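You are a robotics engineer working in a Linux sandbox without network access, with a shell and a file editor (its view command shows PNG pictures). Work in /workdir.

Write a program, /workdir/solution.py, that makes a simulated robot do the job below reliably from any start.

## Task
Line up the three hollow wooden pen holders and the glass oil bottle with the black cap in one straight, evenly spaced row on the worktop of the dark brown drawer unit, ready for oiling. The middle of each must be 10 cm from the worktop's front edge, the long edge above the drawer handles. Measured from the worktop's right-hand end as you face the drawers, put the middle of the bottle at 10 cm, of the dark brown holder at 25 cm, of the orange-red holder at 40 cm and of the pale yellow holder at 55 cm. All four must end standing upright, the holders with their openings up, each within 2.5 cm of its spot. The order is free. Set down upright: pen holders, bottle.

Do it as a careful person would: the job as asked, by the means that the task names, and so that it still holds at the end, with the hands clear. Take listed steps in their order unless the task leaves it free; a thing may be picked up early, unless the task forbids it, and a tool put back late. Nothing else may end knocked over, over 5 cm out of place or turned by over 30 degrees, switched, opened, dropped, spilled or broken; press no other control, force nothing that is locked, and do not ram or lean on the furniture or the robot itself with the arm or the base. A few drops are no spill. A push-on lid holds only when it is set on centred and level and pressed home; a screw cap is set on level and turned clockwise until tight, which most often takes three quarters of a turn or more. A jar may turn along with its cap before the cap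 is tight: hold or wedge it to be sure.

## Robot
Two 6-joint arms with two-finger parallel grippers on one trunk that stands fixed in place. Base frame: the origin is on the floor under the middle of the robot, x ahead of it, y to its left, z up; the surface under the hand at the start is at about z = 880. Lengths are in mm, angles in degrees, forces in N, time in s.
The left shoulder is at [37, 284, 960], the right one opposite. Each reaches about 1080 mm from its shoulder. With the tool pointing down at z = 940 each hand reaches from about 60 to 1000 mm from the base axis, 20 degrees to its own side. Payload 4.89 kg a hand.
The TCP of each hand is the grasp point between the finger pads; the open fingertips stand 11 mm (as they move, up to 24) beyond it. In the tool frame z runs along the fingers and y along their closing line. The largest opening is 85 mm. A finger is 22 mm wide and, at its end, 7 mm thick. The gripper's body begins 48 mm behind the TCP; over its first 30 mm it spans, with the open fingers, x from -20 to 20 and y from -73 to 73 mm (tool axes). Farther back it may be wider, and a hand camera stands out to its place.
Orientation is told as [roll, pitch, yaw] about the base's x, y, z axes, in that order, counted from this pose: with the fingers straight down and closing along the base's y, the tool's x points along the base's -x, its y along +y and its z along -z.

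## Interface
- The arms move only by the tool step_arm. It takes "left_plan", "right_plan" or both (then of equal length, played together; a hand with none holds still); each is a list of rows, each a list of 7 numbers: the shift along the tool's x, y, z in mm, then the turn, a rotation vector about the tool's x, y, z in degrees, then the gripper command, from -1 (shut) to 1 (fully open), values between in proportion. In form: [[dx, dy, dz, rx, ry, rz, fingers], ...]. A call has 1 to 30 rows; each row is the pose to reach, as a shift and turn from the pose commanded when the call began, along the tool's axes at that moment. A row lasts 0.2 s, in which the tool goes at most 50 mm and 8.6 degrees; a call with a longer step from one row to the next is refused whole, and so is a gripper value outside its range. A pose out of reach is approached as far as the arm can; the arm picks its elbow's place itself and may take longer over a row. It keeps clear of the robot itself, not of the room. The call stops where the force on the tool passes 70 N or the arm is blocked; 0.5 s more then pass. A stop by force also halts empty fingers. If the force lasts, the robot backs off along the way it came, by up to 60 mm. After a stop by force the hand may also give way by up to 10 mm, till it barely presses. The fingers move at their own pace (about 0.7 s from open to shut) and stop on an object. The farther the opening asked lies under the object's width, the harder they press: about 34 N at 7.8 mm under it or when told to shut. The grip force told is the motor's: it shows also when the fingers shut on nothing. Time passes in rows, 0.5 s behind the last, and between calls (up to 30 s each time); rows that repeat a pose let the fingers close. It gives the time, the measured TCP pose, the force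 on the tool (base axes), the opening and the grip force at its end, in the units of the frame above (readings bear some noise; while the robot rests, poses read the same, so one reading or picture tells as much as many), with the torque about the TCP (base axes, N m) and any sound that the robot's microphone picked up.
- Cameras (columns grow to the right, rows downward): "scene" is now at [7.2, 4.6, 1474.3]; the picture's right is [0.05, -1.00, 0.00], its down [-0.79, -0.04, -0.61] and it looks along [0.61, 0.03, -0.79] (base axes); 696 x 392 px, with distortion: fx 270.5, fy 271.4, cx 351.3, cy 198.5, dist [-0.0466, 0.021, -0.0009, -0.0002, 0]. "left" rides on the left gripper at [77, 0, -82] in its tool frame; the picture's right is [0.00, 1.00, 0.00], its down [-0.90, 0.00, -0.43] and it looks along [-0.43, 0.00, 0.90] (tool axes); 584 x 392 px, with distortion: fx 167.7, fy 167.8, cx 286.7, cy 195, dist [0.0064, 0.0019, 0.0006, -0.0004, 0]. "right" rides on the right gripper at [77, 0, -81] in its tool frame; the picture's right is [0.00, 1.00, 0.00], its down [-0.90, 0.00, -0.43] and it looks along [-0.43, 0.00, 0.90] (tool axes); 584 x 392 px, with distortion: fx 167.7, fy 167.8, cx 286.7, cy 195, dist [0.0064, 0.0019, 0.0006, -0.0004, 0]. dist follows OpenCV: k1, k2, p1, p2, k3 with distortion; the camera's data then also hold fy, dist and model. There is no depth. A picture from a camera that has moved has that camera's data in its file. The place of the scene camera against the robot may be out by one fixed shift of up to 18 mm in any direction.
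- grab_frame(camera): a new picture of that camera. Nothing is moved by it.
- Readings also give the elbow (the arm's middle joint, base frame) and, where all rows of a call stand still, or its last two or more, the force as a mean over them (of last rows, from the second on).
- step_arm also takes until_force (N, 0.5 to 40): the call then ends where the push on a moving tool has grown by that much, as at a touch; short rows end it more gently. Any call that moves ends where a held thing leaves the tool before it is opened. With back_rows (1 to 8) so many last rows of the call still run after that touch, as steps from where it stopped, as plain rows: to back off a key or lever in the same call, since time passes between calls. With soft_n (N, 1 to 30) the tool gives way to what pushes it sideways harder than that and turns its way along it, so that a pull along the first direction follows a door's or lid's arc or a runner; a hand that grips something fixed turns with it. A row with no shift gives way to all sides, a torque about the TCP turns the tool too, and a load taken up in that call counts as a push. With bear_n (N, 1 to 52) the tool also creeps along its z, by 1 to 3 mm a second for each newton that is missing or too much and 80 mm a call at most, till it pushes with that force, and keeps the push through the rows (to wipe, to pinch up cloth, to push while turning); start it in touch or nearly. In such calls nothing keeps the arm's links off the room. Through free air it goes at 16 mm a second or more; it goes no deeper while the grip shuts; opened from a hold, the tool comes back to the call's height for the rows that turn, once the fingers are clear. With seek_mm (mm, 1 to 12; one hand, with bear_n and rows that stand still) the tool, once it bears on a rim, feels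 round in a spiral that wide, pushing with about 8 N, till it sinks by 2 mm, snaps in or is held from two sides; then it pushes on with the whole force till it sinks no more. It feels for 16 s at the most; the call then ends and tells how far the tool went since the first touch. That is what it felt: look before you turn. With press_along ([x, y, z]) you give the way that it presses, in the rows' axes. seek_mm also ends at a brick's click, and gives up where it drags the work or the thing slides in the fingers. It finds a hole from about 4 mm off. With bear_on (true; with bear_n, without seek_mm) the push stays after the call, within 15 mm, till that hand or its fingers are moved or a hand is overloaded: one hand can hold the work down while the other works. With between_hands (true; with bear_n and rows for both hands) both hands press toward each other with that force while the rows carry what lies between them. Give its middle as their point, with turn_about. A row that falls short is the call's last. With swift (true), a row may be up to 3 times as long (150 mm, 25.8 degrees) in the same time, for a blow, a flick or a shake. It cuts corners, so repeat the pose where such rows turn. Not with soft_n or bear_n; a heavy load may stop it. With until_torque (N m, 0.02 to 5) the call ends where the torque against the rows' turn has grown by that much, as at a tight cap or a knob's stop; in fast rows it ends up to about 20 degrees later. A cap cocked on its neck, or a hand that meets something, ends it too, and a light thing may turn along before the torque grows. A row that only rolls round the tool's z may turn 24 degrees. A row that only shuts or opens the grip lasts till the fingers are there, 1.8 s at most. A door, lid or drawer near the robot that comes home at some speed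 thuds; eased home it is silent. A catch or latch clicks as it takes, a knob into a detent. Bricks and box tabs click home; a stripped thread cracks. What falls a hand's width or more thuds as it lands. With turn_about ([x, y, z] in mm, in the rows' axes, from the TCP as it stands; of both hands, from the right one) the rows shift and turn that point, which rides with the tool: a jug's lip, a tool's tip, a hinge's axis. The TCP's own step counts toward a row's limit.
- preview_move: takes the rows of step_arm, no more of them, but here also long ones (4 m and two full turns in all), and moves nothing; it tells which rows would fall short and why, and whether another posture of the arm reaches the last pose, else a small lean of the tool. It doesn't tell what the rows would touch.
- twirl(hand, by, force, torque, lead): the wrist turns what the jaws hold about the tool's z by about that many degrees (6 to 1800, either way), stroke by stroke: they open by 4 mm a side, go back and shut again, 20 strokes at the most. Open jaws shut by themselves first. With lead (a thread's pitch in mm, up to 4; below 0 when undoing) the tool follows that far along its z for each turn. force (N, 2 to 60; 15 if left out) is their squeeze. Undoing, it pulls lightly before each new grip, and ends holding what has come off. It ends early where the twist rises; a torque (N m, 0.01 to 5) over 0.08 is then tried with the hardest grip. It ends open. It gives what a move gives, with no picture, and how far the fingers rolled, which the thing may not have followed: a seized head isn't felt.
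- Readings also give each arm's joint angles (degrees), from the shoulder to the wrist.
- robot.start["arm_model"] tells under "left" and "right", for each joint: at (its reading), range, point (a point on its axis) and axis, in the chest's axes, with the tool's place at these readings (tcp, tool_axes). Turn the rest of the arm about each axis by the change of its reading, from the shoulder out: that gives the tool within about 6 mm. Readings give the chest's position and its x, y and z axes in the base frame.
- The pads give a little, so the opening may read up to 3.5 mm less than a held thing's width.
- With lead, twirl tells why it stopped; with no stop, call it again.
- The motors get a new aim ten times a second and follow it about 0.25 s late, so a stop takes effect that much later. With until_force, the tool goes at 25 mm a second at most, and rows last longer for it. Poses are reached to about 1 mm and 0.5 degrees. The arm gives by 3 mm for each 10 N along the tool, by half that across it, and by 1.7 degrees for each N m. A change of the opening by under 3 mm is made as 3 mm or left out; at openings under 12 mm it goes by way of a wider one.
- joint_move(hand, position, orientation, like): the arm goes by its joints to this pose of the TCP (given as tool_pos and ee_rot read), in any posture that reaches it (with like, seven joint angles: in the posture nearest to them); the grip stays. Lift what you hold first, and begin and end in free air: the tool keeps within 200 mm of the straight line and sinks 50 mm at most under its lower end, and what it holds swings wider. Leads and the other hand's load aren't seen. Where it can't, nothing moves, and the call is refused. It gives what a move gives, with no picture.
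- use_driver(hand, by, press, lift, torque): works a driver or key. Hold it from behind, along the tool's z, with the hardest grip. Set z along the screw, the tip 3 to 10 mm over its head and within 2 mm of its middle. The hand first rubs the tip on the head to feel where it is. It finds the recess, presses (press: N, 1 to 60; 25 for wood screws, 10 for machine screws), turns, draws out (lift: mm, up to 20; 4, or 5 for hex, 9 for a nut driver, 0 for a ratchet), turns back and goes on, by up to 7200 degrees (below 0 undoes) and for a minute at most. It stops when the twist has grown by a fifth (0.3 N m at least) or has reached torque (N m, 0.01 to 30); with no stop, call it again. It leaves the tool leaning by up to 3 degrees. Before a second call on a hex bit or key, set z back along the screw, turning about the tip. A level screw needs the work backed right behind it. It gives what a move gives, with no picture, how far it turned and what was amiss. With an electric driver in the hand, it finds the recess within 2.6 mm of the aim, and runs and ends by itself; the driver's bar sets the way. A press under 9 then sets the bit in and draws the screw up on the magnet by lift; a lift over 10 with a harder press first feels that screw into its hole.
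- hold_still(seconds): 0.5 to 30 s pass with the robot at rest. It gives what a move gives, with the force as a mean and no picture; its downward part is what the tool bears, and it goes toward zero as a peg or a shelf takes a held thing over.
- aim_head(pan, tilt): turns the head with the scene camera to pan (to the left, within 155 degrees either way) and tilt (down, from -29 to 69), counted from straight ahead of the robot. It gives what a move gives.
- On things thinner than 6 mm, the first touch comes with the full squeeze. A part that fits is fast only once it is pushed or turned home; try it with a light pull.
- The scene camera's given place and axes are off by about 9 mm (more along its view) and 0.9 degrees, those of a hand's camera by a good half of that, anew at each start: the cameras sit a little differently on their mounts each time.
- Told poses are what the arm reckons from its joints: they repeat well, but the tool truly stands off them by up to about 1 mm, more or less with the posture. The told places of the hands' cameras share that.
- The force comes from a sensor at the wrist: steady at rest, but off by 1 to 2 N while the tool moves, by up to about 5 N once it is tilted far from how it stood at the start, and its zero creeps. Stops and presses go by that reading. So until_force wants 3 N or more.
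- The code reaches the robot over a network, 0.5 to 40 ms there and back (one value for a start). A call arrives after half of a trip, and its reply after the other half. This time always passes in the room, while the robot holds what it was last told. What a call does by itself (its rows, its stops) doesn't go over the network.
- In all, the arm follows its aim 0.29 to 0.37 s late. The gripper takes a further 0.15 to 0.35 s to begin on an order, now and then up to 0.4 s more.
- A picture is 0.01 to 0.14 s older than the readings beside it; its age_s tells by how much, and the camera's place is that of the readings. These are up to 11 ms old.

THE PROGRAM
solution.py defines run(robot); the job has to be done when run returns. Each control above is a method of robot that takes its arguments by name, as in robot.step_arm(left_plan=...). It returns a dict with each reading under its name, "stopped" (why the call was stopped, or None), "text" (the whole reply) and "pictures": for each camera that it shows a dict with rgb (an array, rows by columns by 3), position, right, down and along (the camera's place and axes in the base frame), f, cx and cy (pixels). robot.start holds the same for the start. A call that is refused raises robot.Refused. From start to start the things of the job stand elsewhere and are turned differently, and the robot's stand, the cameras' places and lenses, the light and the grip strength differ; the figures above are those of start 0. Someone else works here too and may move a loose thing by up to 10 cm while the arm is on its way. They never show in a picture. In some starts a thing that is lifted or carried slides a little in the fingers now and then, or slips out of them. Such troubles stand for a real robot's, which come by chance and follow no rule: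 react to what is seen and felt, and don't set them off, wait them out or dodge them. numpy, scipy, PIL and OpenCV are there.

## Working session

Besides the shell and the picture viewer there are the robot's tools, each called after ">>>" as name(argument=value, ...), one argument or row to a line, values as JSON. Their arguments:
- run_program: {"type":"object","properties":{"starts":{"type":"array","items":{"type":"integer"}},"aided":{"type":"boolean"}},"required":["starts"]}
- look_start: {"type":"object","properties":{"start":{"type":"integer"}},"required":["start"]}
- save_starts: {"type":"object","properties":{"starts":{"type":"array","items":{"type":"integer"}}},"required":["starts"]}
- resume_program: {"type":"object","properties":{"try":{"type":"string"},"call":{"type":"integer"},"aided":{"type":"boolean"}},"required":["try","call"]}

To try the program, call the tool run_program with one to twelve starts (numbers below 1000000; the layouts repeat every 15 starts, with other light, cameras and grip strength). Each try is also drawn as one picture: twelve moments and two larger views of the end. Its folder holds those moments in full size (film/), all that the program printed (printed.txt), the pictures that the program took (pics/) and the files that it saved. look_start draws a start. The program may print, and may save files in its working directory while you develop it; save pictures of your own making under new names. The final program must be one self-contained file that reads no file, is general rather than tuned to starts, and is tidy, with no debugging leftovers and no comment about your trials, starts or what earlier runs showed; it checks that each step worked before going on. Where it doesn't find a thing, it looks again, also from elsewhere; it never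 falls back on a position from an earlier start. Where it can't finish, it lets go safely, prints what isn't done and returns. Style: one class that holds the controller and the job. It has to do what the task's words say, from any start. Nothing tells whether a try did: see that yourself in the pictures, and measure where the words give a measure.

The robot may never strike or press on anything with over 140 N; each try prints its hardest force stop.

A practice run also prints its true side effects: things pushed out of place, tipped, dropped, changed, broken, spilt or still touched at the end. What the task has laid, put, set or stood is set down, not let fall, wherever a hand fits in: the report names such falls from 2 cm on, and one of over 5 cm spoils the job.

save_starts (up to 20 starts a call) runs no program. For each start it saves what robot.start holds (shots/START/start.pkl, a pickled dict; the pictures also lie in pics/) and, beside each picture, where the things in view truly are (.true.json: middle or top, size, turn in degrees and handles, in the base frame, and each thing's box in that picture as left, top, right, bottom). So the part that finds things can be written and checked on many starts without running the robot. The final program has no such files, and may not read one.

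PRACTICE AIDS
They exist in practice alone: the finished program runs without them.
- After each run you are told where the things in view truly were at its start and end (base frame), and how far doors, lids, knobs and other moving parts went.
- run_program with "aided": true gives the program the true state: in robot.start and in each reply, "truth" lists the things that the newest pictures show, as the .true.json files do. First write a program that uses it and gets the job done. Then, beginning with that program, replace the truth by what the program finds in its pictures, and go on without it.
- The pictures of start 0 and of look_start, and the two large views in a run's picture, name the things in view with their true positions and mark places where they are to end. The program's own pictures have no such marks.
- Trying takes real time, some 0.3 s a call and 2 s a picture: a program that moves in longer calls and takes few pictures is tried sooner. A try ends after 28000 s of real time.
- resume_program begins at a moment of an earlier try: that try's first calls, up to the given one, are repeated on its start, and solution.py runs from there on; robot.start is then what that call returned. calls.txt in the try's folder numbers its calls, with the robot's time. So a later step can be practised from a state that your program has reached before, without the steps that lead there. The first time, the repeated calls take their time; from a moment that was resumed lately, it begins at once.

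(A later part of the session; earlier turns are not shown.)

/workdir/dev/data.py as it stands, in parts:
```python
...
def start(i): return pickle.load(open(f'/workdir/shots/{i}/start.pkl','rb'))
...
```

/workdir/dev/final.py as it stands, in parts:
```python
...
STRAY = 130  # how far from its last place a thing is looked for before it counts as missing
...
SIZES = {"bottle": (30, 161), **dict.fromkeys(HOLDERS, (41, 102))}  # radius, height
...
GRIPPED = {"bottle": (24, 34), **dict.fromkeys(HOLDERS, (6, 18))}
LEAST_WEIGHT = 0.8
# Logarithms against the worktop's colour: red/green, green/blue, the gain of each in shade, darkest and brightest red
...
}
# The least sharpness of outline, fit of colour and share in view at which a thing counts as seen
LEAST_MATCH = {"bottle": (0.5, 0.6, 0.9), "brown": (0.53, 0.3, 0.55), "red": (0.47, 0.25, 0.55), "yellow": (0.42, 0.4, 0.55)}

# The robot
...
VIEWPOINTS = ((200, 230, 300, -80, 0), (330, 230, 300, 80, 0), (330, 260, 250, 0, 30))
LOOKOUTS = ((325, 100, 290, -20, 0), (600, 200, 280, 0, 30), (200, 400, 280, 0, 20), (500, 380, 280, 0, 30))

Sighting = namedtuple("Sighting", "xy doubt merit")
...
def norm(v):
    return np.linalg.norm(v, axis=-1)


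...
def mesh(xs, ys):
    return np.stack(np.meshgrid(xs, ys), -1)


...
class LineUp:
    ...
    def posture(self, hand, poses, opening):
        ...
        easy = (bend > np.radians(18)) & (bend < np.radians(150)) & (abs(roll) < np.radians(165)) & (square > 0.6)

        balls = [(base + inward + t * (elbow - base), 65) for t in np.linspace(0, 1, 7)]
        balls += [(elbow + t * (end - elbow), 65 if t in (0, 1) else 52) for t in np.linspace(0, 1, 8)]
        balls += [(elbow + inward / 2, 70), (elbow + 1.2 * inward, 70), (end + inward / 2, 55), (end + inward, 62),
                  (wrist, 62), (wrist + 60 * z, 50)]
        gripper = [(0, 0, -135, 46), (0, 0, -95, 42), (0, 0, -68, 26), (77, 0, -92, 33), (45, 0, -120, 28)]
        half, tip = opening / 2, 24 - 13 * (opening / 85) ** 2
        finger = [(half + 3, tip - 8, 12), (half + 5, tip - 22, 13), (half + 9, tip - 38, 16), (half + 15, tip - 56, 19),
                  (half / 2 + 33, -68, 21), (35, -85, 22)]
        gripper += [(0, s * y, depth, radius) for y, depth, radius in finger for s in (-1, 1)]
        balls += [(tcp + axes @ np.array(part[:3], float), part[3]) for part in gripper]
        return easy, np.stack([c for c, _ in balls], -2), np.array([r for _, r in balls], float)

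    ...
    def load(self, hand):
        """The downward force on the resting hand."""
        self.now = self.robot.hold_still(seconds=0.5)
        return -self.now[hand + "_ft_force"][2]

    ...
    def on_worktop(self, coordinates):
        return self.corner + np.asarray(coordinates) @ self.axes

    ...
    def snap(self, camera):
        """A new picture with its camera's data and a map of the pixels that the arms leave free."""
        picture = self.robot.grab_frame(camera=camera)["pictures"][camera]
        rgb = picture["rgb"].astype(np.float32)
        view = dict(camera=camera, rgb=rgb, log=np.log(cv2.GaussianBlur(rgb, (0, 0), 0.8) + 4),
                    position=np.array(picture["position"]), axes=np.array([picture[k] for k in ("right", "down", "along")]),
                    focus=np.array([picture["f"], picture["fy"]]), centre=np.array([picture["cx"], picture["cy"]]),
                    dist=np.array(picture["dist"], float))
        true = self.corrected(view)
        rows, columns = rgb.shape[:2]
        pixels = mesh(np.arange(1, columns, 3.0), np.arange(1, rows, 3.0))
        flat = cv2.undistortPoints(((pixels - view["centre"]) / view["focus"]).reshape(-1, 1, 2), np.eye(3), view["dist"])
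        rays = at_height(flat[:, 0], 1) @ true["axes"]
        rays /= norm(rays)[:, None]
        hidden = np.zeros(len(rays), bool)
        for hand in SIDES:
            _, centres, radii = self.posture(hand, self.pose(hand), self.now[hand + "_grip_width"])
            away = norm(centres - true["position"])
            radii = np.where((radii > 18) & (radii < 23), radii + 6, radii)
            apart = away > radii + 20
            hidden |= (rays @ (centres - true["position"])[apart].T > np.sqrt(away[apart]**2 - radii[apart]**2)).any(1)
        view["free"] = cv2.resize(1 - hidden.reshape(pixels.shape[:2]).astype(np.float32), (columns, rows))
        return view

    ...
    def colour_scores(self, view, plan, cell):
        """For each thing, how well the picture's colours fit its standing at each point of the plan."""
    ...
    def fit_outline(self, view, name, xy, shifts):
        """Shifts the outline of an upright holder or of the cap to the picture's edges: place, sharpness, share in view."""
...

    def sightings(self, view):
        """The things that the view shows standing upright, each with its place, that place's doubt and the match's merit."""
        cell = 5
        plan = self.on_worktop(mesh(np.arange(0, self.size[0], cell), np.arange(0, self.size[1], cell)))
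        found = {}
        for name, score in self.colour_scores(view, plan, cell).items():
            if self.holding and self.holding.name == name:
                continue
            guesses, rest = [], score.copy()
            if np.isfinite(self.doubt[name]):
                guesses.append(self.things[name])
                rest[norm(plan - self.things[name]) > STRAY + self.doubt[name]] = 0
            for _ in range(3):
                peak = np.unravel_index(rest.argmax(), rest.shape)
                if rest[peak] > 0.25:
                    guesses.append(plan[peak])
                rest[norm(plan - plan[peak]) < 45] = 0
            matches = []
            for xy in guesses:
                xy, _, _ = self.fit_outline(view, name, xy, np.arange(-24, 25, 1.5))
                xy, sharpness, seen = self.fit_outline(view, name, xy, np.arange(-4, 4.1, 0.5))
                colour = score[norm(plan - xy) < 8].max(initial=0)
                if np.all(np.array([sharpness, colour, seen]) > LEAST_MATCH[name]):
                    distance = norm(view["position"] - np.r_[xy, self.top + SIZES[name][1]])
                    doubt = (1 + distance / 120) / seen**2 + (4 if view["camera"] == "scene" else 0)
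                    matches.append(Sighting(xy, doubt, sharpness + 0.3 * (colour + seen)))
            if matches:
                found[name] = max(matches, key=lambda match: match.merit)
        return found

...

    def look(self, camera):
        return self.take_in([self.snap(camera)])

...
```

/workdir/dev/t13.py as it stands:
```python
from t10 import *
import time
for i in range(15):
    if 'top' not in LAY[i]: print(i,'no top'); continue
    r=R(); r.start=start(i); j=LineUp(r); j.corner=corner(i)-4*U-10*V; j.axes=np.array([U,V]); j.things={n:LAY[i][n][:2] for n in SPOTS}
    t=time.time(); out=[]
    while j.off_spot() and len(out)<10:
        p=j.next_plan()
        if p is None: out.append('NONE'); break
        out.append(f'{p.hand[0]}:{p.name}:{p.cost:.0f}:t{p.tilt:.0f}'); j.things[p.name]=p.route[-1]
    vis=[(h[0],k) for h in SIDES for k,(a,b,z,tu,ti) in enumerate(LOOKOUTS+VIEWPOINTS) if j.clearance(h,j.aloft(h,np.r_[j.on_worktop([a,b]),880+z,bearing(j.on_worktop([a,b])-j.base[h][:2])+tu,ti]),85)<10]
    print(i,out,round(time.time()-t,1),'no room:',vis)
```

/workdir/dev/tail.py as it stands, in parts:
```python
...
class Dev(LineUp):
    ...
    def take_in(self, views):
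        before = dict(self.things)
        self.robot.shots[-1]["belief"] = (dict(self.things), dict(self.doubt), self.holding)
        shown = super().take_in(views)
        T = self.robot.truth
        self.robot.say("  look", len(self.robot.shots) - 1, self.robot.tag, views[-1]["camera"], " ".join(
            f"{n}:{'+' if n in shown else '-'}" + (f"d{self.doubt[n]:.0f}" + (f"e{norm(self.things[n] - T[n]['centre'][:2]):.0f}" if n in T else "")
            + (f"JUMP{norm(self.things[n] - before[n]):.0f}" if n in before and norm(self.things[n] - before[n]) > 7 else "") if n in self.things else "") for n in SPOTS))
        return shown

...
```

```bash
cd /workdir; sed -i 's/dict(self.doubt), self.holding)/dict(self.doubt), self.holding and self.holding.name)/' dev/tail.py; ls runs/007_start73; for i in 68 73; do echo "== $i"; grep -v "^    t \|truth" runs/007_start$i/log.txt | cut -c1-150; done
```

```text
calls.txt
film
film.png
log.txt
pics
printed.txt
shots.pkl
solution.py
== 68
fit True 1 [377.5 -62.2] 44.74 879.8
fit True 7 [358.6 -75.2] 44.97 879.1
  look 7 survey right bottle:+d4e4 brown:+d4e3 red:+d3e1 yellow:+d3e2
PLAN right red cost 19 pick/drop/tilt/wall [26.0, 40.0, 10.0, 1.0] [[635.0, -137.0], [716.0, 133.0]]
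  look 8 approach right bottle:+d3e1 brown:-d4e3 red:+d3e1 yellow:+d3e2
  look 9 approach right bottle:+d3e10JUMP9 brown:-d4e3 red:+d3e1 yellow:-d3e2
  look 10 take right bottle:-d3e10 brown:-d4e3 red:+d4e1 yellow:-d3e2
  load 0.1 
  load 1.9 weight red 1.80
  look 11 carry scene bottle:-d3e10 brown:+d4e3 red:-d4e1 yellow:+d3e2
  load 0.7 weight red 0.60
  look 12 transfer right bottle:-d3e10 brown:-d4e3 red:+d3e1 yellow:-d3e2
PLAN right red cost 10 pick/drop/tilt/wall [32.0, 40.0, 10.0, 1.0] [[664.0, -35.0], [716.0, 133.0]]
  look 13 approach right bottle:-d3e10 brown:+d5e5 red:+d3e1 yellow:+d3e2
  look 14 approach right bottle:-d3e10 brown:-d5e5 red:+d3e1 yellow:-d3e2
  look 15 take right bottle:-d3e10 brown:-d5e5 red:+d4e0 yellow:-d3e2
  load -0.0 
  load 2.5 weight red 2.50
  look 16 carry scene bottle:-d3e10 brown:+d5e5 red:-d4e0 yellow:+d3e2
  load 2.0 weight red 2.00
  look 17 carry scene bottle:-d3e10 brown:-d5e5 red:-d4e104 yellow:-d3e2
  look 18 transfer right bottle:-d3e10 brown:-d5e5 red:+d3e1 yellow:+d3e3
PLAN right bottle cost 24 pick/drop/tilt/wall [29.0, 38.0, 0.0, 1.0] [[771.0, -238.0], [504.0, -79.0]]
  look 19 approach right bottle:+d2e0JUMP10 brown:-d5e5 red:+d3e1 yellow:-d3e3
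PLAN right bottle cost 3 pick/drop/tilt/wall [30.0, 38.0, 0.0, 1.0] [[762.0, -234.0], [504.0, -79.0]]
  look 20 approach right bottle:+d2e1 brown:-d5e5 red:+d3e1 yellow:-d3e3
  look 21 approach right bottle:+d2e1 brown:-d5e5 red:+d3e1 yellow:-d3e3
  look 22 take right bottle:+d2e1 brown:-d5e5 red:+d3e1 yellow:-d3e3
  load 0.1 
  load 2.8 weight bottle 2.70
  look 23 carry scene bottle:-d2e1 brown:+d5e5 red:+d3e1 yellow:+d3e3
  load 3.0 weight bottle 2.90
  look 24 carry scene bottle:-d2e107 brown:+d5e5 red:+d3e1 yellow:+d3e3
  load 3.3 weight bottle 3.20
  look 25 carry scene bottle:-d2e231 brown:+d5e5 red:+d3e1 yellow:+d3e3
  look 26 transfer right bottle:+d2e1 brown:-d5e5 red:+d3e1 yellow:+d3e3
PLAN left yellow cost 42 pick/drop/tilt/wall [-25.0, -13.0, 10.0, 1.0] [[844.0, 54.0], [822.0, 239.0]]
  look 27 approach left bottle:-d2e1 brown:+d4e2 red:-d3e1 yellow:+d3e3
  look 28 approach left bottle:-d2e1 brown:-d4e2 red:-d3e1 yellow:+d3e2
  look 29 take left bottle:-d2e1 brown:-d4e2 red:-d3e1 yellow:+d5e3
  load -0.8 
  load 1.4 weight yellow 2.20
  look 30 carry scene bottle:+d2e1 brown:-d4e2 red:+d3e1 yellow:-d5e3
  load 1.3 weight yellow 2.10
  look 31 carry scene bottle:+d2e1 brown:-d4e2 red:+d3e1 yellow:-d5e99
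  look 32 transfer left bottle:-d2e1 brown:-d4e2 red:+d4e3 yellow:+d3e1
PLAN left brown cost 48 pick/drop/tilt/wall [-16.0, -66.0, 20.0, -1.0] [[957.0, 154.0], [779.0, -1.0], [610.0, 27.0]]
  look 33 approach left bottle:-d2e1 brown:+d3e3 red:-d4e3 yellow:-d3e1
  look 34 approach left bottle:-d2e1 brown:+d3e2 red:-d4e3 yellow:-d3e1
  look 35 take left bottle:-d2e1 brown:+d3e2 red:-d4e3 yellow:-d3e1
  load -1.1 
  load 1.4 weight brown 2.50
  look 36 carry scene bottle:+d2e1 brown:-d3e3 red:+d4e3 yellow:+d3e1
  load 0.9 weight brown 2.00
  look 37 carry scene bottle:+d2e1 brown:-d3e107 red:+d4e3 yellow:+d3e1
  load 1.6 weight brown 2.70
  look 38 carry scene bottle:+d2e1 brown:-d3e233 red:+d4e3 yellow:+d3e1
  load 1.0 weight brown 2.10
  look 39 carry scene bottle:+d2e1 brown:-d3e325 red:-d4e3 yellow:-d3e1
  look 40 transfer left bottle:-d2e1 brown:+d3e2 red:+d5e3 yellow:-d3e1
  look 41 look_round left bottle:-d20e1 brown:+d4e2 red:+d4e2 yellow:+d4e1
  look 42 look_round right bottle:-d20e1 brown:+d3e1 red:+d4e2 yellow:+d4e1
  look 43 look_round left bottle:-d20e1 brown:-d3e1 red:-d4e2 yellow:-d4e1
  look 44 look_round right bottle:-d20e1 brown:-d3e1 red:-d4e2 yellow:+d3e1
  look 45 look_round left bottle:-d20e1 brown:-d3e1 red:-d4e2 yellow:-d3e1
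  look 46 look_round right bottle:-d20e1 brown:-d3e1 red:+d5e1 yellow:+d3e1
  look 47 look_round left bottle:-d20e1 brown:-d3e1 red:-d5e1 yellow:-d3e1
  look 48 look_round right bottle:-d20e1 brown:-d3e1 red:-d5e1 yellow:+d4e1
  look 49 look_round left bottle:+d3e1 brown:+d3e1 red:-d5e1 yellow:-d4e1
  look 50 inspect scene bottle:+d3e1 brown:+d3e1 red:+d5e1 yellow:+d4e1
== 73
fit True 1 [254.8 -13.1] 45.45 880.0
fit True 7 [252.1 -36.7] 44.75 879.5
  look 7 survey right bottle:+d2e1 brown:+d4e4 red:+d4e1 yellow:+d3e2
PLAN right red cost 12 pick/drop/tilt/wall [34.0, 47.0, 0.0, 1.0] [[529.0, -101.0], [610.0, 170.0]]
  look 8 approach right bottle:-d2e1 brown:-d4e4 red:+d3e1 yellow:+d3e2
  look 9 approach right bottle:-d2e1 brown:-d4e4 red:+d3e1 yellow:-d3e2
  look 10 take right bottle:-d2e1 brown:-d4e4 red:+d4e1 yellow:-d3e2
  load 0.6 
  load 2.3 weight red 1.70
  look 11 carry scene bottle:-d2e1 brown:+d4e4 red:-d4e1 yellow:+d3e2
  load 2.1 weight red 1.50
  look 12 carry scene bottle:-d2e1 brown:+d4e4 red:-d4e107 yellow:-d3e2
  load 2.2 weight red 1.60
  look 13 carry scene bottle:+d2e1 brown:-d4e4 red:-d4e230 yellow:+d3e2
  look 14 transfer right bottle:-d2e1 brown:-d4e4 red:+d3e1 yellow:+d3e3
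PLAN right bottle cost 16 pick/drop/tilt/wall [45.0, 48.0, 0.0, 1.0] [[688.0, -56.0], [397.0, -41.0]]
  look 15 approach right bottle:+d2e1 brown:+d6e2 red:+d4e1 yellow:+d3e3
  look 16 approach right bottle:+d2e1 brown:+d7e2 red:+d5e1 yellow:+d3e3
  look 17 take right bottle:+d2e2 brown:-d7e2 red:+d7e4 yellow:-d3e3
  load 1.2 
  load 3.7 weight bottle 2.50
  look 18 carry scene bottle:-d2e2 brown:+d7e2 red:+d7e4 yellow:+d3e3
  load 2.9 weight bottle 1.70
  look 19 carry scene bottle:-d2e105 brown:+d7e2 red:+d7e4 yellow:+d3e3
  load 3.6 weight bottle 2.40
  look 20 carry scene bottle:-d2e225 brown:+d7e2 red:+d7e4 yellow:+d3e3
  look 21 transfer right bottle:+d2e2 brown:-d7e2 red:+d7e4 yellow:-d3e3
PLAN left yellow cost 28 pick/drop/tilt/wall [-11.0, -12.0, 0.0, -1.0] [[737.0, 88.0], [717.0, 276.0]]
  look 22 approach left bottle:-d2e2 brown:+d6e3 red:+d5e5 yellow:+d3e3
  look 23 approach left bottle:-d2e2 brown:+d9e5 red:-d5e5 yellow:+d3e3
  look 24 take left bottle:-d2e2 brown:-d9e5 red:-d5e5 yellow:+d4e1
  load -0.0 
  load 2.1 weight yellow 2.10
  look 25 carry scene bottle:+d2e2 brown:+d9e5 red:+d5e5 yellow:-d4e0
  load 1.4 weight yellow 1.40
  look 26 carry scene bottle:+d2e2 brown:-d9e5 red:+d5e5 yellow:-d4e98
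  look 27 transfer left bottle:-d2e2 brown:-d9e5 red:+d2e3 yellow:+d3e2
PLAN left brown cost 31 pick/drop/tilt/wall [-46.0, -84.0, 0.0, -1.0] [[852.0, 192.0], [673.0, 36.0], [504.0, 65.0]]
  look 28 approach left bottle:-d2e2 brown:+d3e2 red:+d2e3 yellow:+d3e2
  look 29 approach left bottle:-d2e2 brown:+d3e2 red:-d2e3 yellow:-d3e2
  look 30 take left bottle:-d2e2 brown:+d4e1 red:-d2e3 yellow:-d3e2
  load -0.6 
  load 1.7 weight brown 2.30
  look 31 carry scene bottle:+d2e2 brown:-d4e1 red:+d2e3 yellow:+d3e2
  load 1.3 weight brown 1.90
  look 32 carry scene bottle:+d2e2 brown:-d4e103 red:+d2e3 yellow:+d3e2
  load 1.5 weight brown 2.10
  look 33 carry scene bottle:+d2e2 brown:-d4e228 red:+d2e3 yellow:+d3e2
  load 0.9 weight brown 1.50
  look 34 carry scene bottle:+d2e2 brown:-d4e323 red:-d2e3 yellow:+d19e58JUMP60
  look 35 transfer left bottle:-d2e2 brown:+d3e1 red:+d3e2 yellow:-d19e58
PLAN left brown cost 13 pick/drop/tilt/wall [-81.0, -84.0, 0.0, 1.0] [[555.0, 56.0], [504.0, 65.0]]
  look 36 approach left bottle:-d2e2 brown:+d3e1 red:+d3e1 yellow:-d19e58
  look 37 approach left bottle:-d2e2 brown:+d3e1 red:+d3e2 yellow:-d19e58
  look 38 take left bottle:-d2e2 brown:+d4e1 red:+d3e2 yellow:-d19e58
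  load -0.6 
  load 1.2 weight brown 1.80
  look 39 carry scene bottle:+d2e2 brown:-d4e2 red:+d3e2 yellow:+d13e4JUMP59
  look 40 transfer left bottle:-d2e2 brown:+d3e1 red:+d3e2 yellow:-d13e4
PLAN left brown cost 13 pick/drop/tilt/wall [-81.0, -84.0, 0.0, -1.0] [[557.0, 56.0], [504.0, 65.0]]
  look 41 approach left bottle:-d2e2 brown:+d3e1 red:+d3e2 yellow:-d13e4
  look 42 approach left bottle:-d2e2 brown:+d3e1 red:+d4e2 yellow:-d13e4
  look 43 take left bottle:-d2e2 brown:-d3e1 red:-d4e2 yellow:-d13e4
  load -0.7 
  load 1.6 weight brown 2.30
  look 44 carry scene bottle:+d2e2 brown:-d3e3 red:-d4e2 yellow:+d21e58JUMP60
  look 45 transfer left bottle:-d2e2 brown:+d3e1 red:+d4e2 yellow:-d21e58
PLAN left brown cost 13 pick/drop/tilt/wall [-81.0, -84.0, 0.0, 1.0] [[556.0, 55.0], [504.0, 65.0]]
  look 46 approach left bottle:-d2e2 brown:+d3e1 red:+d3e1 yellow:-d21e58
  look 47 approach left bottle:-d2e2 brown:+d3e1 red:+d3e2 yellow:-d21e58
  look 48 take left bottle:-d2e2 brown:-d3e1 red:+d5e3 yellow:-d21e58
  load -0.8 
  load 1.6 weight brown 2.40
  look 49 carry scene bottle:+d2e2 brown:-d3e2 red:+d5e3 yellow:+d13e4JUMP60
  look 50 transfer left bottle:-d2e2 brown:+d3e1 red:+d3e2 yellow:-d13e4
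PLAN left brown cost 13 pick/drop/tilt/wall [-81.0, -84.0, 0.0, -1.0] [[558.0, 55.0], [504.0, 65.0]]
  look 51 approach left bottle:-d2e2 brown:+d3e1 red:+d3e2 yellow:-d13e4
  look 52 approach left bottle:-d2e2 brown:+d3e0 red:+d4e2 yellow:-d13e4
  look 53 take left bottle:-d2e2 brown:-d3e0 red:-d4e2 yellow:-d13e4
  load -0.6 
  load 1.6 weight brown 2.20
  look 54 carry scene bottle:+d2e2 brown:-d3e2 red:-d4e2 yellow:+d20e58JUMP59
  look 55 transfer left bottle:-d2e2 brown:+d3e0 red:+d4e2 yellow:-d20e58
PLAN left brown cost 13 pick/drop/tilt/wall [-81.0, -84.0, 0.0, -1.0] [[556.0, 55.0], [504.0, 65.0]]
  look 56 approach left bottle:-d2e2 brown:+d3e1 red:+d3e2 yellow:-d20e58
  look 57 approach left bottle:-d2e2 brown:+d3e0 red:+d4e2 yellow:-d20e58
  look 58 take left bottle:-d2e2 brown:-d3e0 red:-d4e2 yellow:-d20e58
  load -0.1 
  load 1.6 weight brown 1.70
  look 59 carry scene bottle:+d2e2 brown:-d3e2 red:-d4e2 yellow:+d20e58
  look 60 transfer left bottle:-d2e2 brown:+d3e1 red:+d3e2 yellow:-d20e58
PLAN left yellow cost 24 pick/drop/tilt/wall [-16.0, -12.0, 0.0, 1.0] [[665.0, 246.0], [699.0, 258.0], [717.0, 276.0]]
  look 61 approach left bottle:-d2e2 brown:+d3e1 red:+d3e2 yellow:+d4e2JUMP60
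  look 62 look_round left bottle:+d4e2 brown:+d3e0 red:+d3e2 yellow:+d4e2
  look 63 inspect scene bottle:+d4e2 brown:+d3e0 red:+d3e2 yellow:+d4e2
```

```bash
cd /workdir; grep -B9 -A6 "weight red 0.60" runs/007_start68/log.txt | cut -c1-150; echo; grep -h "weight" runs/007_start*/log.txt | awk '{print $4,$5}' | sort | awk '{a[$1]=a[$1]" "$2} END{for(k in a) print k,a[k]}'; grep -B7 -A5 "weight brown \(0\|-\)" runs/007_start63/log.txt | cut -c1-150; ls runs/007_start68/pics | head -8; python3 - <<'EOF'
import glob,cv2,numpy as np
def pic(i,k):
    f=sorted(p for p in glob.glob(f'/workdir/runs/007_start{i}/pics/*.png') if not p.split('/')[-1].startswith('000'))
    im=cv2.imread(f[k]); return im[:,:584] if im.shape[1]==584 else im[:,56:640]
cv2.imwrite('/workdir/dev/a.png',np.vstack([np.hstack([pic(68,42),pic(68,43),pic(68,50)]),np.hstack([pic(73,34),pic(73,62),pic(73,63)])]))
EOF
```

```text
  look 10 take right bottle:-d3e10 brown:-d4e3 red:+d4e1 yellow:-d3e2
  load 0.1 
    t 60.9 right [619.0, -108.0, 975.0] F [0.3, 0.0, 2.4] w 10.8  
      truth red [636.0, -137.0, 932.0] -> [634.0, -136.0, 946.0] tilt 3
    t 62.4 right [618.0, -108.0, 990.0] F [-0.7, -0.6, -2.1] w 10.8  
  load 1.9 weight red 1.80
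  look 11 carry scene bottle:-d3e10 brown:+d4e3 red:-d4e1 yellow:+d3e2
      truth red [635.0, -136.0, 946.0] -> [665.0, -36.0, 948.0] tilt 2
    t 66.0 right [646.0, -8.0, 991.0] F [-0.2, -0.6, -0.9] w 10.8  
  load 0.7 weight red 0.60
      truth red [665.0, -36.0, 948.0] -> [664.0, -35.0, 933.0] tilt 2
    t 69.7 right [645.0, -8.0, 976.0] F [0.3, -1.4, -0.7] w 10.8 stopped in row 11 (right hand): the force on the tool changed by as much as was asked
      truth red [664.0, -35.0, 933.0] -> [664.0, -35.0, 931.0] tilt 0
    t 71.2 right [645.0, -8.0, 976.0] F [0.0, -1.2, 0.3] w 44.0  
    t 72.9 right [645.0, -8.0, 1031.0] F [-0.5, -0.9, -0.1] w 44.0  
  look 12 transfer right bottle:-d3e10 brown:-d4e3 red:+d3e1 yellow:-d3e2

brown  -2.30 1.50 1.50 1.60 1.60 1.60 1.70 1.70 1.80 1.90 1.90 1.90 1.90 1.90 1.90 2.00 2.10 2.10 2.10 2.10 2.20 2.20 2.30 2.30 2.30 2.40 2.40 2.50 2.70 3.20
red  0.60 1.20 1.50 1.60 1.70 1.70 1.80 1.80 1.90 2.00 2.00 2.10 2.10 2.20 2.20 2.20 2.30 2.50 2.80
yellow  1.40 1.80 1.90 1.90 1.90 2.00 2.10 2.10 2.20 2.20 2.30 2.70
bottle  1.70 1.90 2.20 2.40 2.50 2.50 2.50 2.70 2.80 2.90 3.10 3.10 3.20 3.40 3.40 3.50 3.50 3.50 3.60 3.60
  look 31 carry scene bottle:+d2e2 brown:-d4e0 red:+d3e1 yellow:+d3e1
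      truth brown [868.0, 208.0, 945.0] -> [792.0, 142.0, 947.0] tilt 3
    t 154.6 left [762.0, 128.0, 989.0] F [0.0, 0.0, -1.1] w 10.5  
  load 0.8 weight brown 1.50
  look 32 carry scene bottle:+d2e2 brown:-d4e101 red:+d3e1 yellow:+d3e1
      truth brown [792.0, 142.0, 947.0] -> [703.0, 62.0, 931.0] tilt 0
    t 158.2 left [671.0, 50.0, 992.0] F [0.6, 0.5, 2.3] w 10.5  
  load -3.0 weight brown -2.30
    t 160.3 left [670.0, 49.0, 992.0] F [0.3, 0.5, 1.7] w 10.5 stopped in row 3 (left hand): the force on the tool changed by as much as was asked; th
    t 161.8 left [670.0, 49.0, 991.0] F [-0.2, 0.5, 0.5] w 43.7  
    t 163.5 left [670.0, 49.0, 1046.0] F [-0.4, 0.0, 0.0] w 44.1  
  look 33 transfer left bottle:-d2e2 brown:+d3e1 red:+d5e2 yellow:-d3e1
PLAN left brown cost 16 pick/drop/tilt/wall [-74.0, -84.0, 0.0, -1.0] [[704.0, 61.0], [624.0, 35.0], [504.0, 63.0]]
000_left.json
000_left.png
000_right.json
000_right.png
000_scene.json
000_scene.png
005_scene.json
005_scene.png
```

View /workdir/dev/a.png

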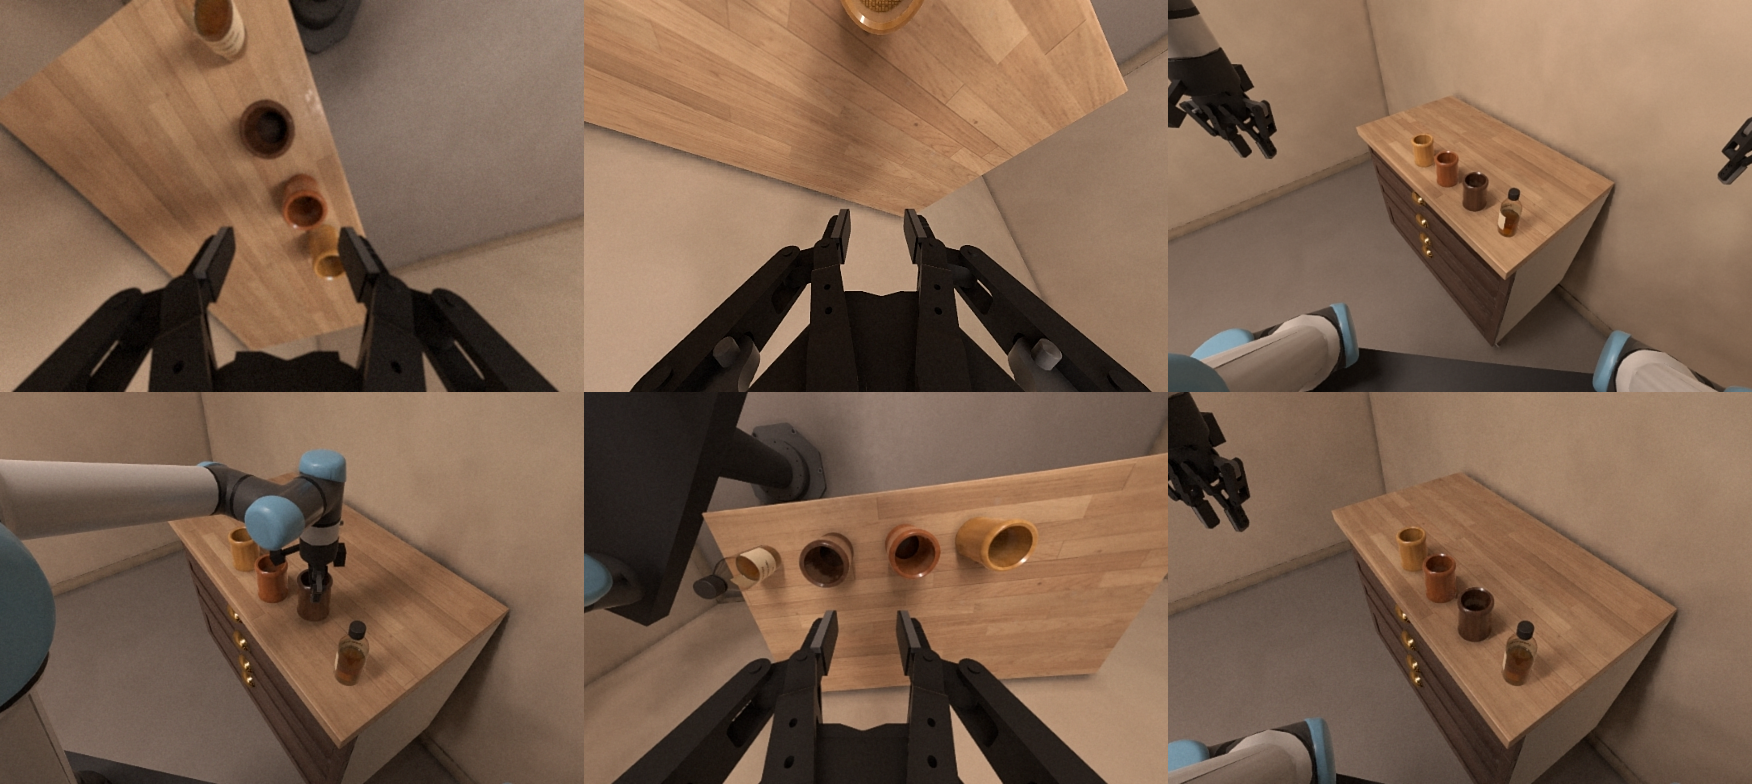

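```bash
cd /workdir/dev; python3 - <<'EOF'
s=open('final.py').read()
def rep(a,b):
    global s
    assert s.count(a)==1,(s.count(a),a)
    s=s.replace(a,b)
rep('''            radii = np.where((radii > 18) & (radii < 23), radii + 6, radii)
''','')
rep('''(half + 15, tip - 56, 19),
                  (half / 2 + 33, -68, 21), (35, -85, 22)]''','''(half + 15, tip - 56, 22),
                  (half / 2 + 33, -68, 27), (35, -85, 28)]''')
rep('LEAST_WEIGHT = 0.8','LEAST_WEIGHT = 0.7')
rep('seconds=0.5','seconds=1.0')
rep('LOOKOUTS = ((325, 100, 290, -20, 0), (600, 200, 280, 0, 30), (200, 400, 280, 0, 20), (500, 380, 280, 0, 30))',
    'LOOKOUTS = ((230, 110, 330, -20, 0), (480, 130, 300, -20, 0), (120, 150, 300, 0, 0),\n            (200, 400, 280, 0, 20), (500, 380, 280, 0, 30), (700, 200, 280, 0, 30))')
a=s.index('    def sightings(self, view):'); b=s.index('    def look(self, camera):')
s=s[:a]+'''    def sight(self, view, name, plan, score):
        """The best match for the thing standing upright, near its last place unless it is missing, or None."""
        last = self.things[name] if np.isfinite(self.doubt[name]) else None
        guesses, peaks = [], score.copy()
        if last is not None:
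            if self.fit_outline(view, name, last, [0])[2] < 0.5:
                return None
            guesses.append(last)
            peaks[norm(plan - last) > STRAY + self.doubt[name]] = 0
        for _ in range(3):
            peak = np.unravel_index(peaks.argmax(), peaks.shape)
            if peaks[peak] > 0.25:
                guesses.append(plan[peak])
            peaks[norm(plan - plan[peak]) < 45] = 0
        matches = []
        for xy in guesses:
            xy, _, _ = self.fit_outline(view, name, xy, np.arange(-24, 25, 1.5))
            xy, sharpness, seen = self.fit_outline(view, name, xy, np.arange(-4, 4.1, 0.5))
            colour = score[norm(plan - xy) < 8].max(initial=0)
            confirms = last is not None and norm(xy - last) < 12
            if sharpness > LEAST_SHARPNESS[name] and colour > LEAST_COLOUR[name] and seen > (0.5 if confirms else 0.8):
                eye = view["position"] - np.r_[xy, self.top + SIZES[name][1]]
                doubt = (1 + eye @ eye / max(eye[2], 1) / 120) / seen**2
                matches.append(Sighting(xy, doubt, sharpness + 0.3 * (colour + seen)))
        return max(matches, key=lambda match: match.merit, default=None)

    def take_in(self, views):
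        """Updates the places of the standing things from the views and tells which of them are shown."""
        cell = 5
        plan = self.on_worktop(mesh(np.arange(0, self.size[0], cell), np.arange(0, self.size[1], cell)))
        shown = {}
        for view in map(self.corrected, views):
            for name, score in self.colour_scores(view, plan, cell).items():
                held = self.holding and self.holding.name == name
                if not held and (match := self.sight(view, name, plan, score)):
                    shown.setdefault(name, []).append(match)
        for name, matches in shown.items():
            best = max(matches, key=lambda match: match.merit)
            xy, doubt, _ = min((match for match in matches if norm(match.xy - best.xy) < 25), key=lambda match: match.doubt)
            shift = xy - self.things.get(name, xy)
            if norm(shift) < 2 * doubt + self.doubt[name]:
                xy = xy - shift * doubt**2 / (doubt**2 + self.doubt[name]**2)
                doubt = min(doubt, self.doubt[name])
            self.things[name], self.doubt[name] = xy, doubt
        return set(shown)

'''+s[b:]
rep('''# The least sharpness of outline, fit of colour and share in view at which a thing counts as seen
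LEAST_MATCH = {"bottle": (0.5, 0.6, 0.9), "brown": (0.53, 0.3, 0.55), "red": (0.47, 0.25, 0.55), "yellow": (0.42, 0.4, 0.55)}
''','''LEAST_COLOUR = {"bottle": 0.6, "brown": 0.3, "red": 0.25, "yellow": 0.4}
LEAST_SHARPNESS = {"bottle": 0.52, "brown": 0.53, "red": 0.47, "yellow": 0.42}
''')
open('final.py','w').write(s)
EOF
cat final.py tail.py > ../solution.py; python3 t13.py | cut -c1-130
cat > sumlog.py <<'EOF'
import sys,glob,re,collections,numpy as np
W=collections.defaultdict(list)
for f in sorted(glob.glob(f'/workdir/runs/{sys.argv[1]}_start*/log.txt'),key=lambda f:int(re.search(r'start(\d+)',f)[1])):
    L=open(f).read().split('\n'); ev=[]; name=None; n=collections.Counter(); last=None
    for l in L:
        w=l.split()
        if l.startswith('PLAN'): name=w[2]; ev.append(w[1][0]+':'+name)
        elif l.startswith('FAILURE'): ev.append('FAILURE')
        elif l.startswith('fit False'): ev.append(l)
        elif l.startswith('  look'):
            n[w[2]]+=1
            for x in w[4:]:
                k=x.split(':')[0]
                if 'JUMP' in x: ev.append(f'[{w[1]} {w[2]} {w[3]} {x}]')
                elif k==name and w[2] in('approach','take','transfer') and ':-' in x: ev.append(f'[{w[1]} {w[2]} MISS {x}]')
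                elif ':+' in x and (m:=re.search(r'e(\d+)$',x[6:])) and int(m[1])>7: ev.append(f'[{w[1]} {w[2]} ERR {x}]')
        elif 'weight' in l:
            W[w[3]=='bottle'].append(float(w[4]))
            if float(w[4])<.7: ev.append(f'(light {w[4]})')
        elif l.startswith('    t ') and ('sound' in l or 'short' in l or ('stopped' in l and 'as much as' not in l and 'changed by' not in l)): ev.append('{'+l[l.index(' w '):][:140]+'}')
        elif 'truth' in l and float(w[-1])>6: ev.append(f'TILT {w[1]} {w[-1]}')
    print(re.search(r'start(\d+)',f)[1],'rounds',n['look_round'],'missing',n['find_missing'],' '.join(ev))
for k,v in W.items(): print('bottle' if k else 'holder',np.percentile(v,[0,2,10,50,90,100]).round(1))
EOF
```

```text
0 ['r:red:5:t0', 'l:yellow:17:t0', 'r:bottle:29:t10', 'l:brown:44:t10'] 4.1 no room: []
1 ['r:red:7:t0', 'l:yellow:27:t10', 'r:bottle:34:t20', 'l:brown:48:t20'] 3.7 no room: []
2 ['r:red:9:t0', 'r:bottle:7:t0', 'l:yellow:28:t0', 'l:brown:41:t0'] 4.1 no room: []
3 ['r:red:6:t0', 'r:bottle:12:t0', 'l:yellow:19:t0', 'l:brown:43:t0'] 3.7 no room: []
4 ['r:red:18:t10', 'r:bottle:22:t10', 'l:yellow:38:t20', 'l:brown:62:t30'] 4.0 no room: [('r', 5)]
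5 ['r:red:6:t0', 'r:bottle:15:t0', 'l:yellow:25:t0', 'l:brown:46:t20'] 4.3 no room: []
6 ['r:red:13:t0', 'r:bottle:7:t0', 'l:yellow:16:t0', 'l:brown:47:t10'] 3.5 no room: []
7 ['r:red:15:t10', 'r:bottle:23:t10', 'l:yellow:30:t10', 'l:brown:51:t20'] 4.2 no room: [('r', 5)]
8 ['r:red:18:t10', 'r:bottle:15:t0', 'l:yellow:30:t10', 'l:brown:58:t20'] 3.5 no room: [('r', 5)]
9 ['r:red:4:t0', 'r:bottle:11:t0', 'l:yellow:18:t0', 'l:brown:38:t0'] 3.9 no room: []
10 ['r:red:19:t10', 'l:yellow:22:t0', 'r:bottle:29:t10', 'l:brown:54:t20'] 3.7 no room: [('r', 5)]
11 ['r:red:13:t10', 'l:yellow:20:t0', 'l:brown:28:t0', 'r:bottle:33:t20'] 3.5 no room: [('r', 5)]
12 ['r:red:9:t0', 'r:bottle:9:t0', 'l:yellow:29:t0', 'l:brown:41:t0'] 4.4 no room: []
13 ['r:red:8:t0', 'r:bottle:15:t0', 'l:yellow:18:t0', 'l:brown:42:t0'] 3.9 no room: []
14 ['r:red:6:t0', 'l:yellow:21:t0', 'l:brown:37:t10', 'r:bottle:54:t30'] 3.7 no room: []
```

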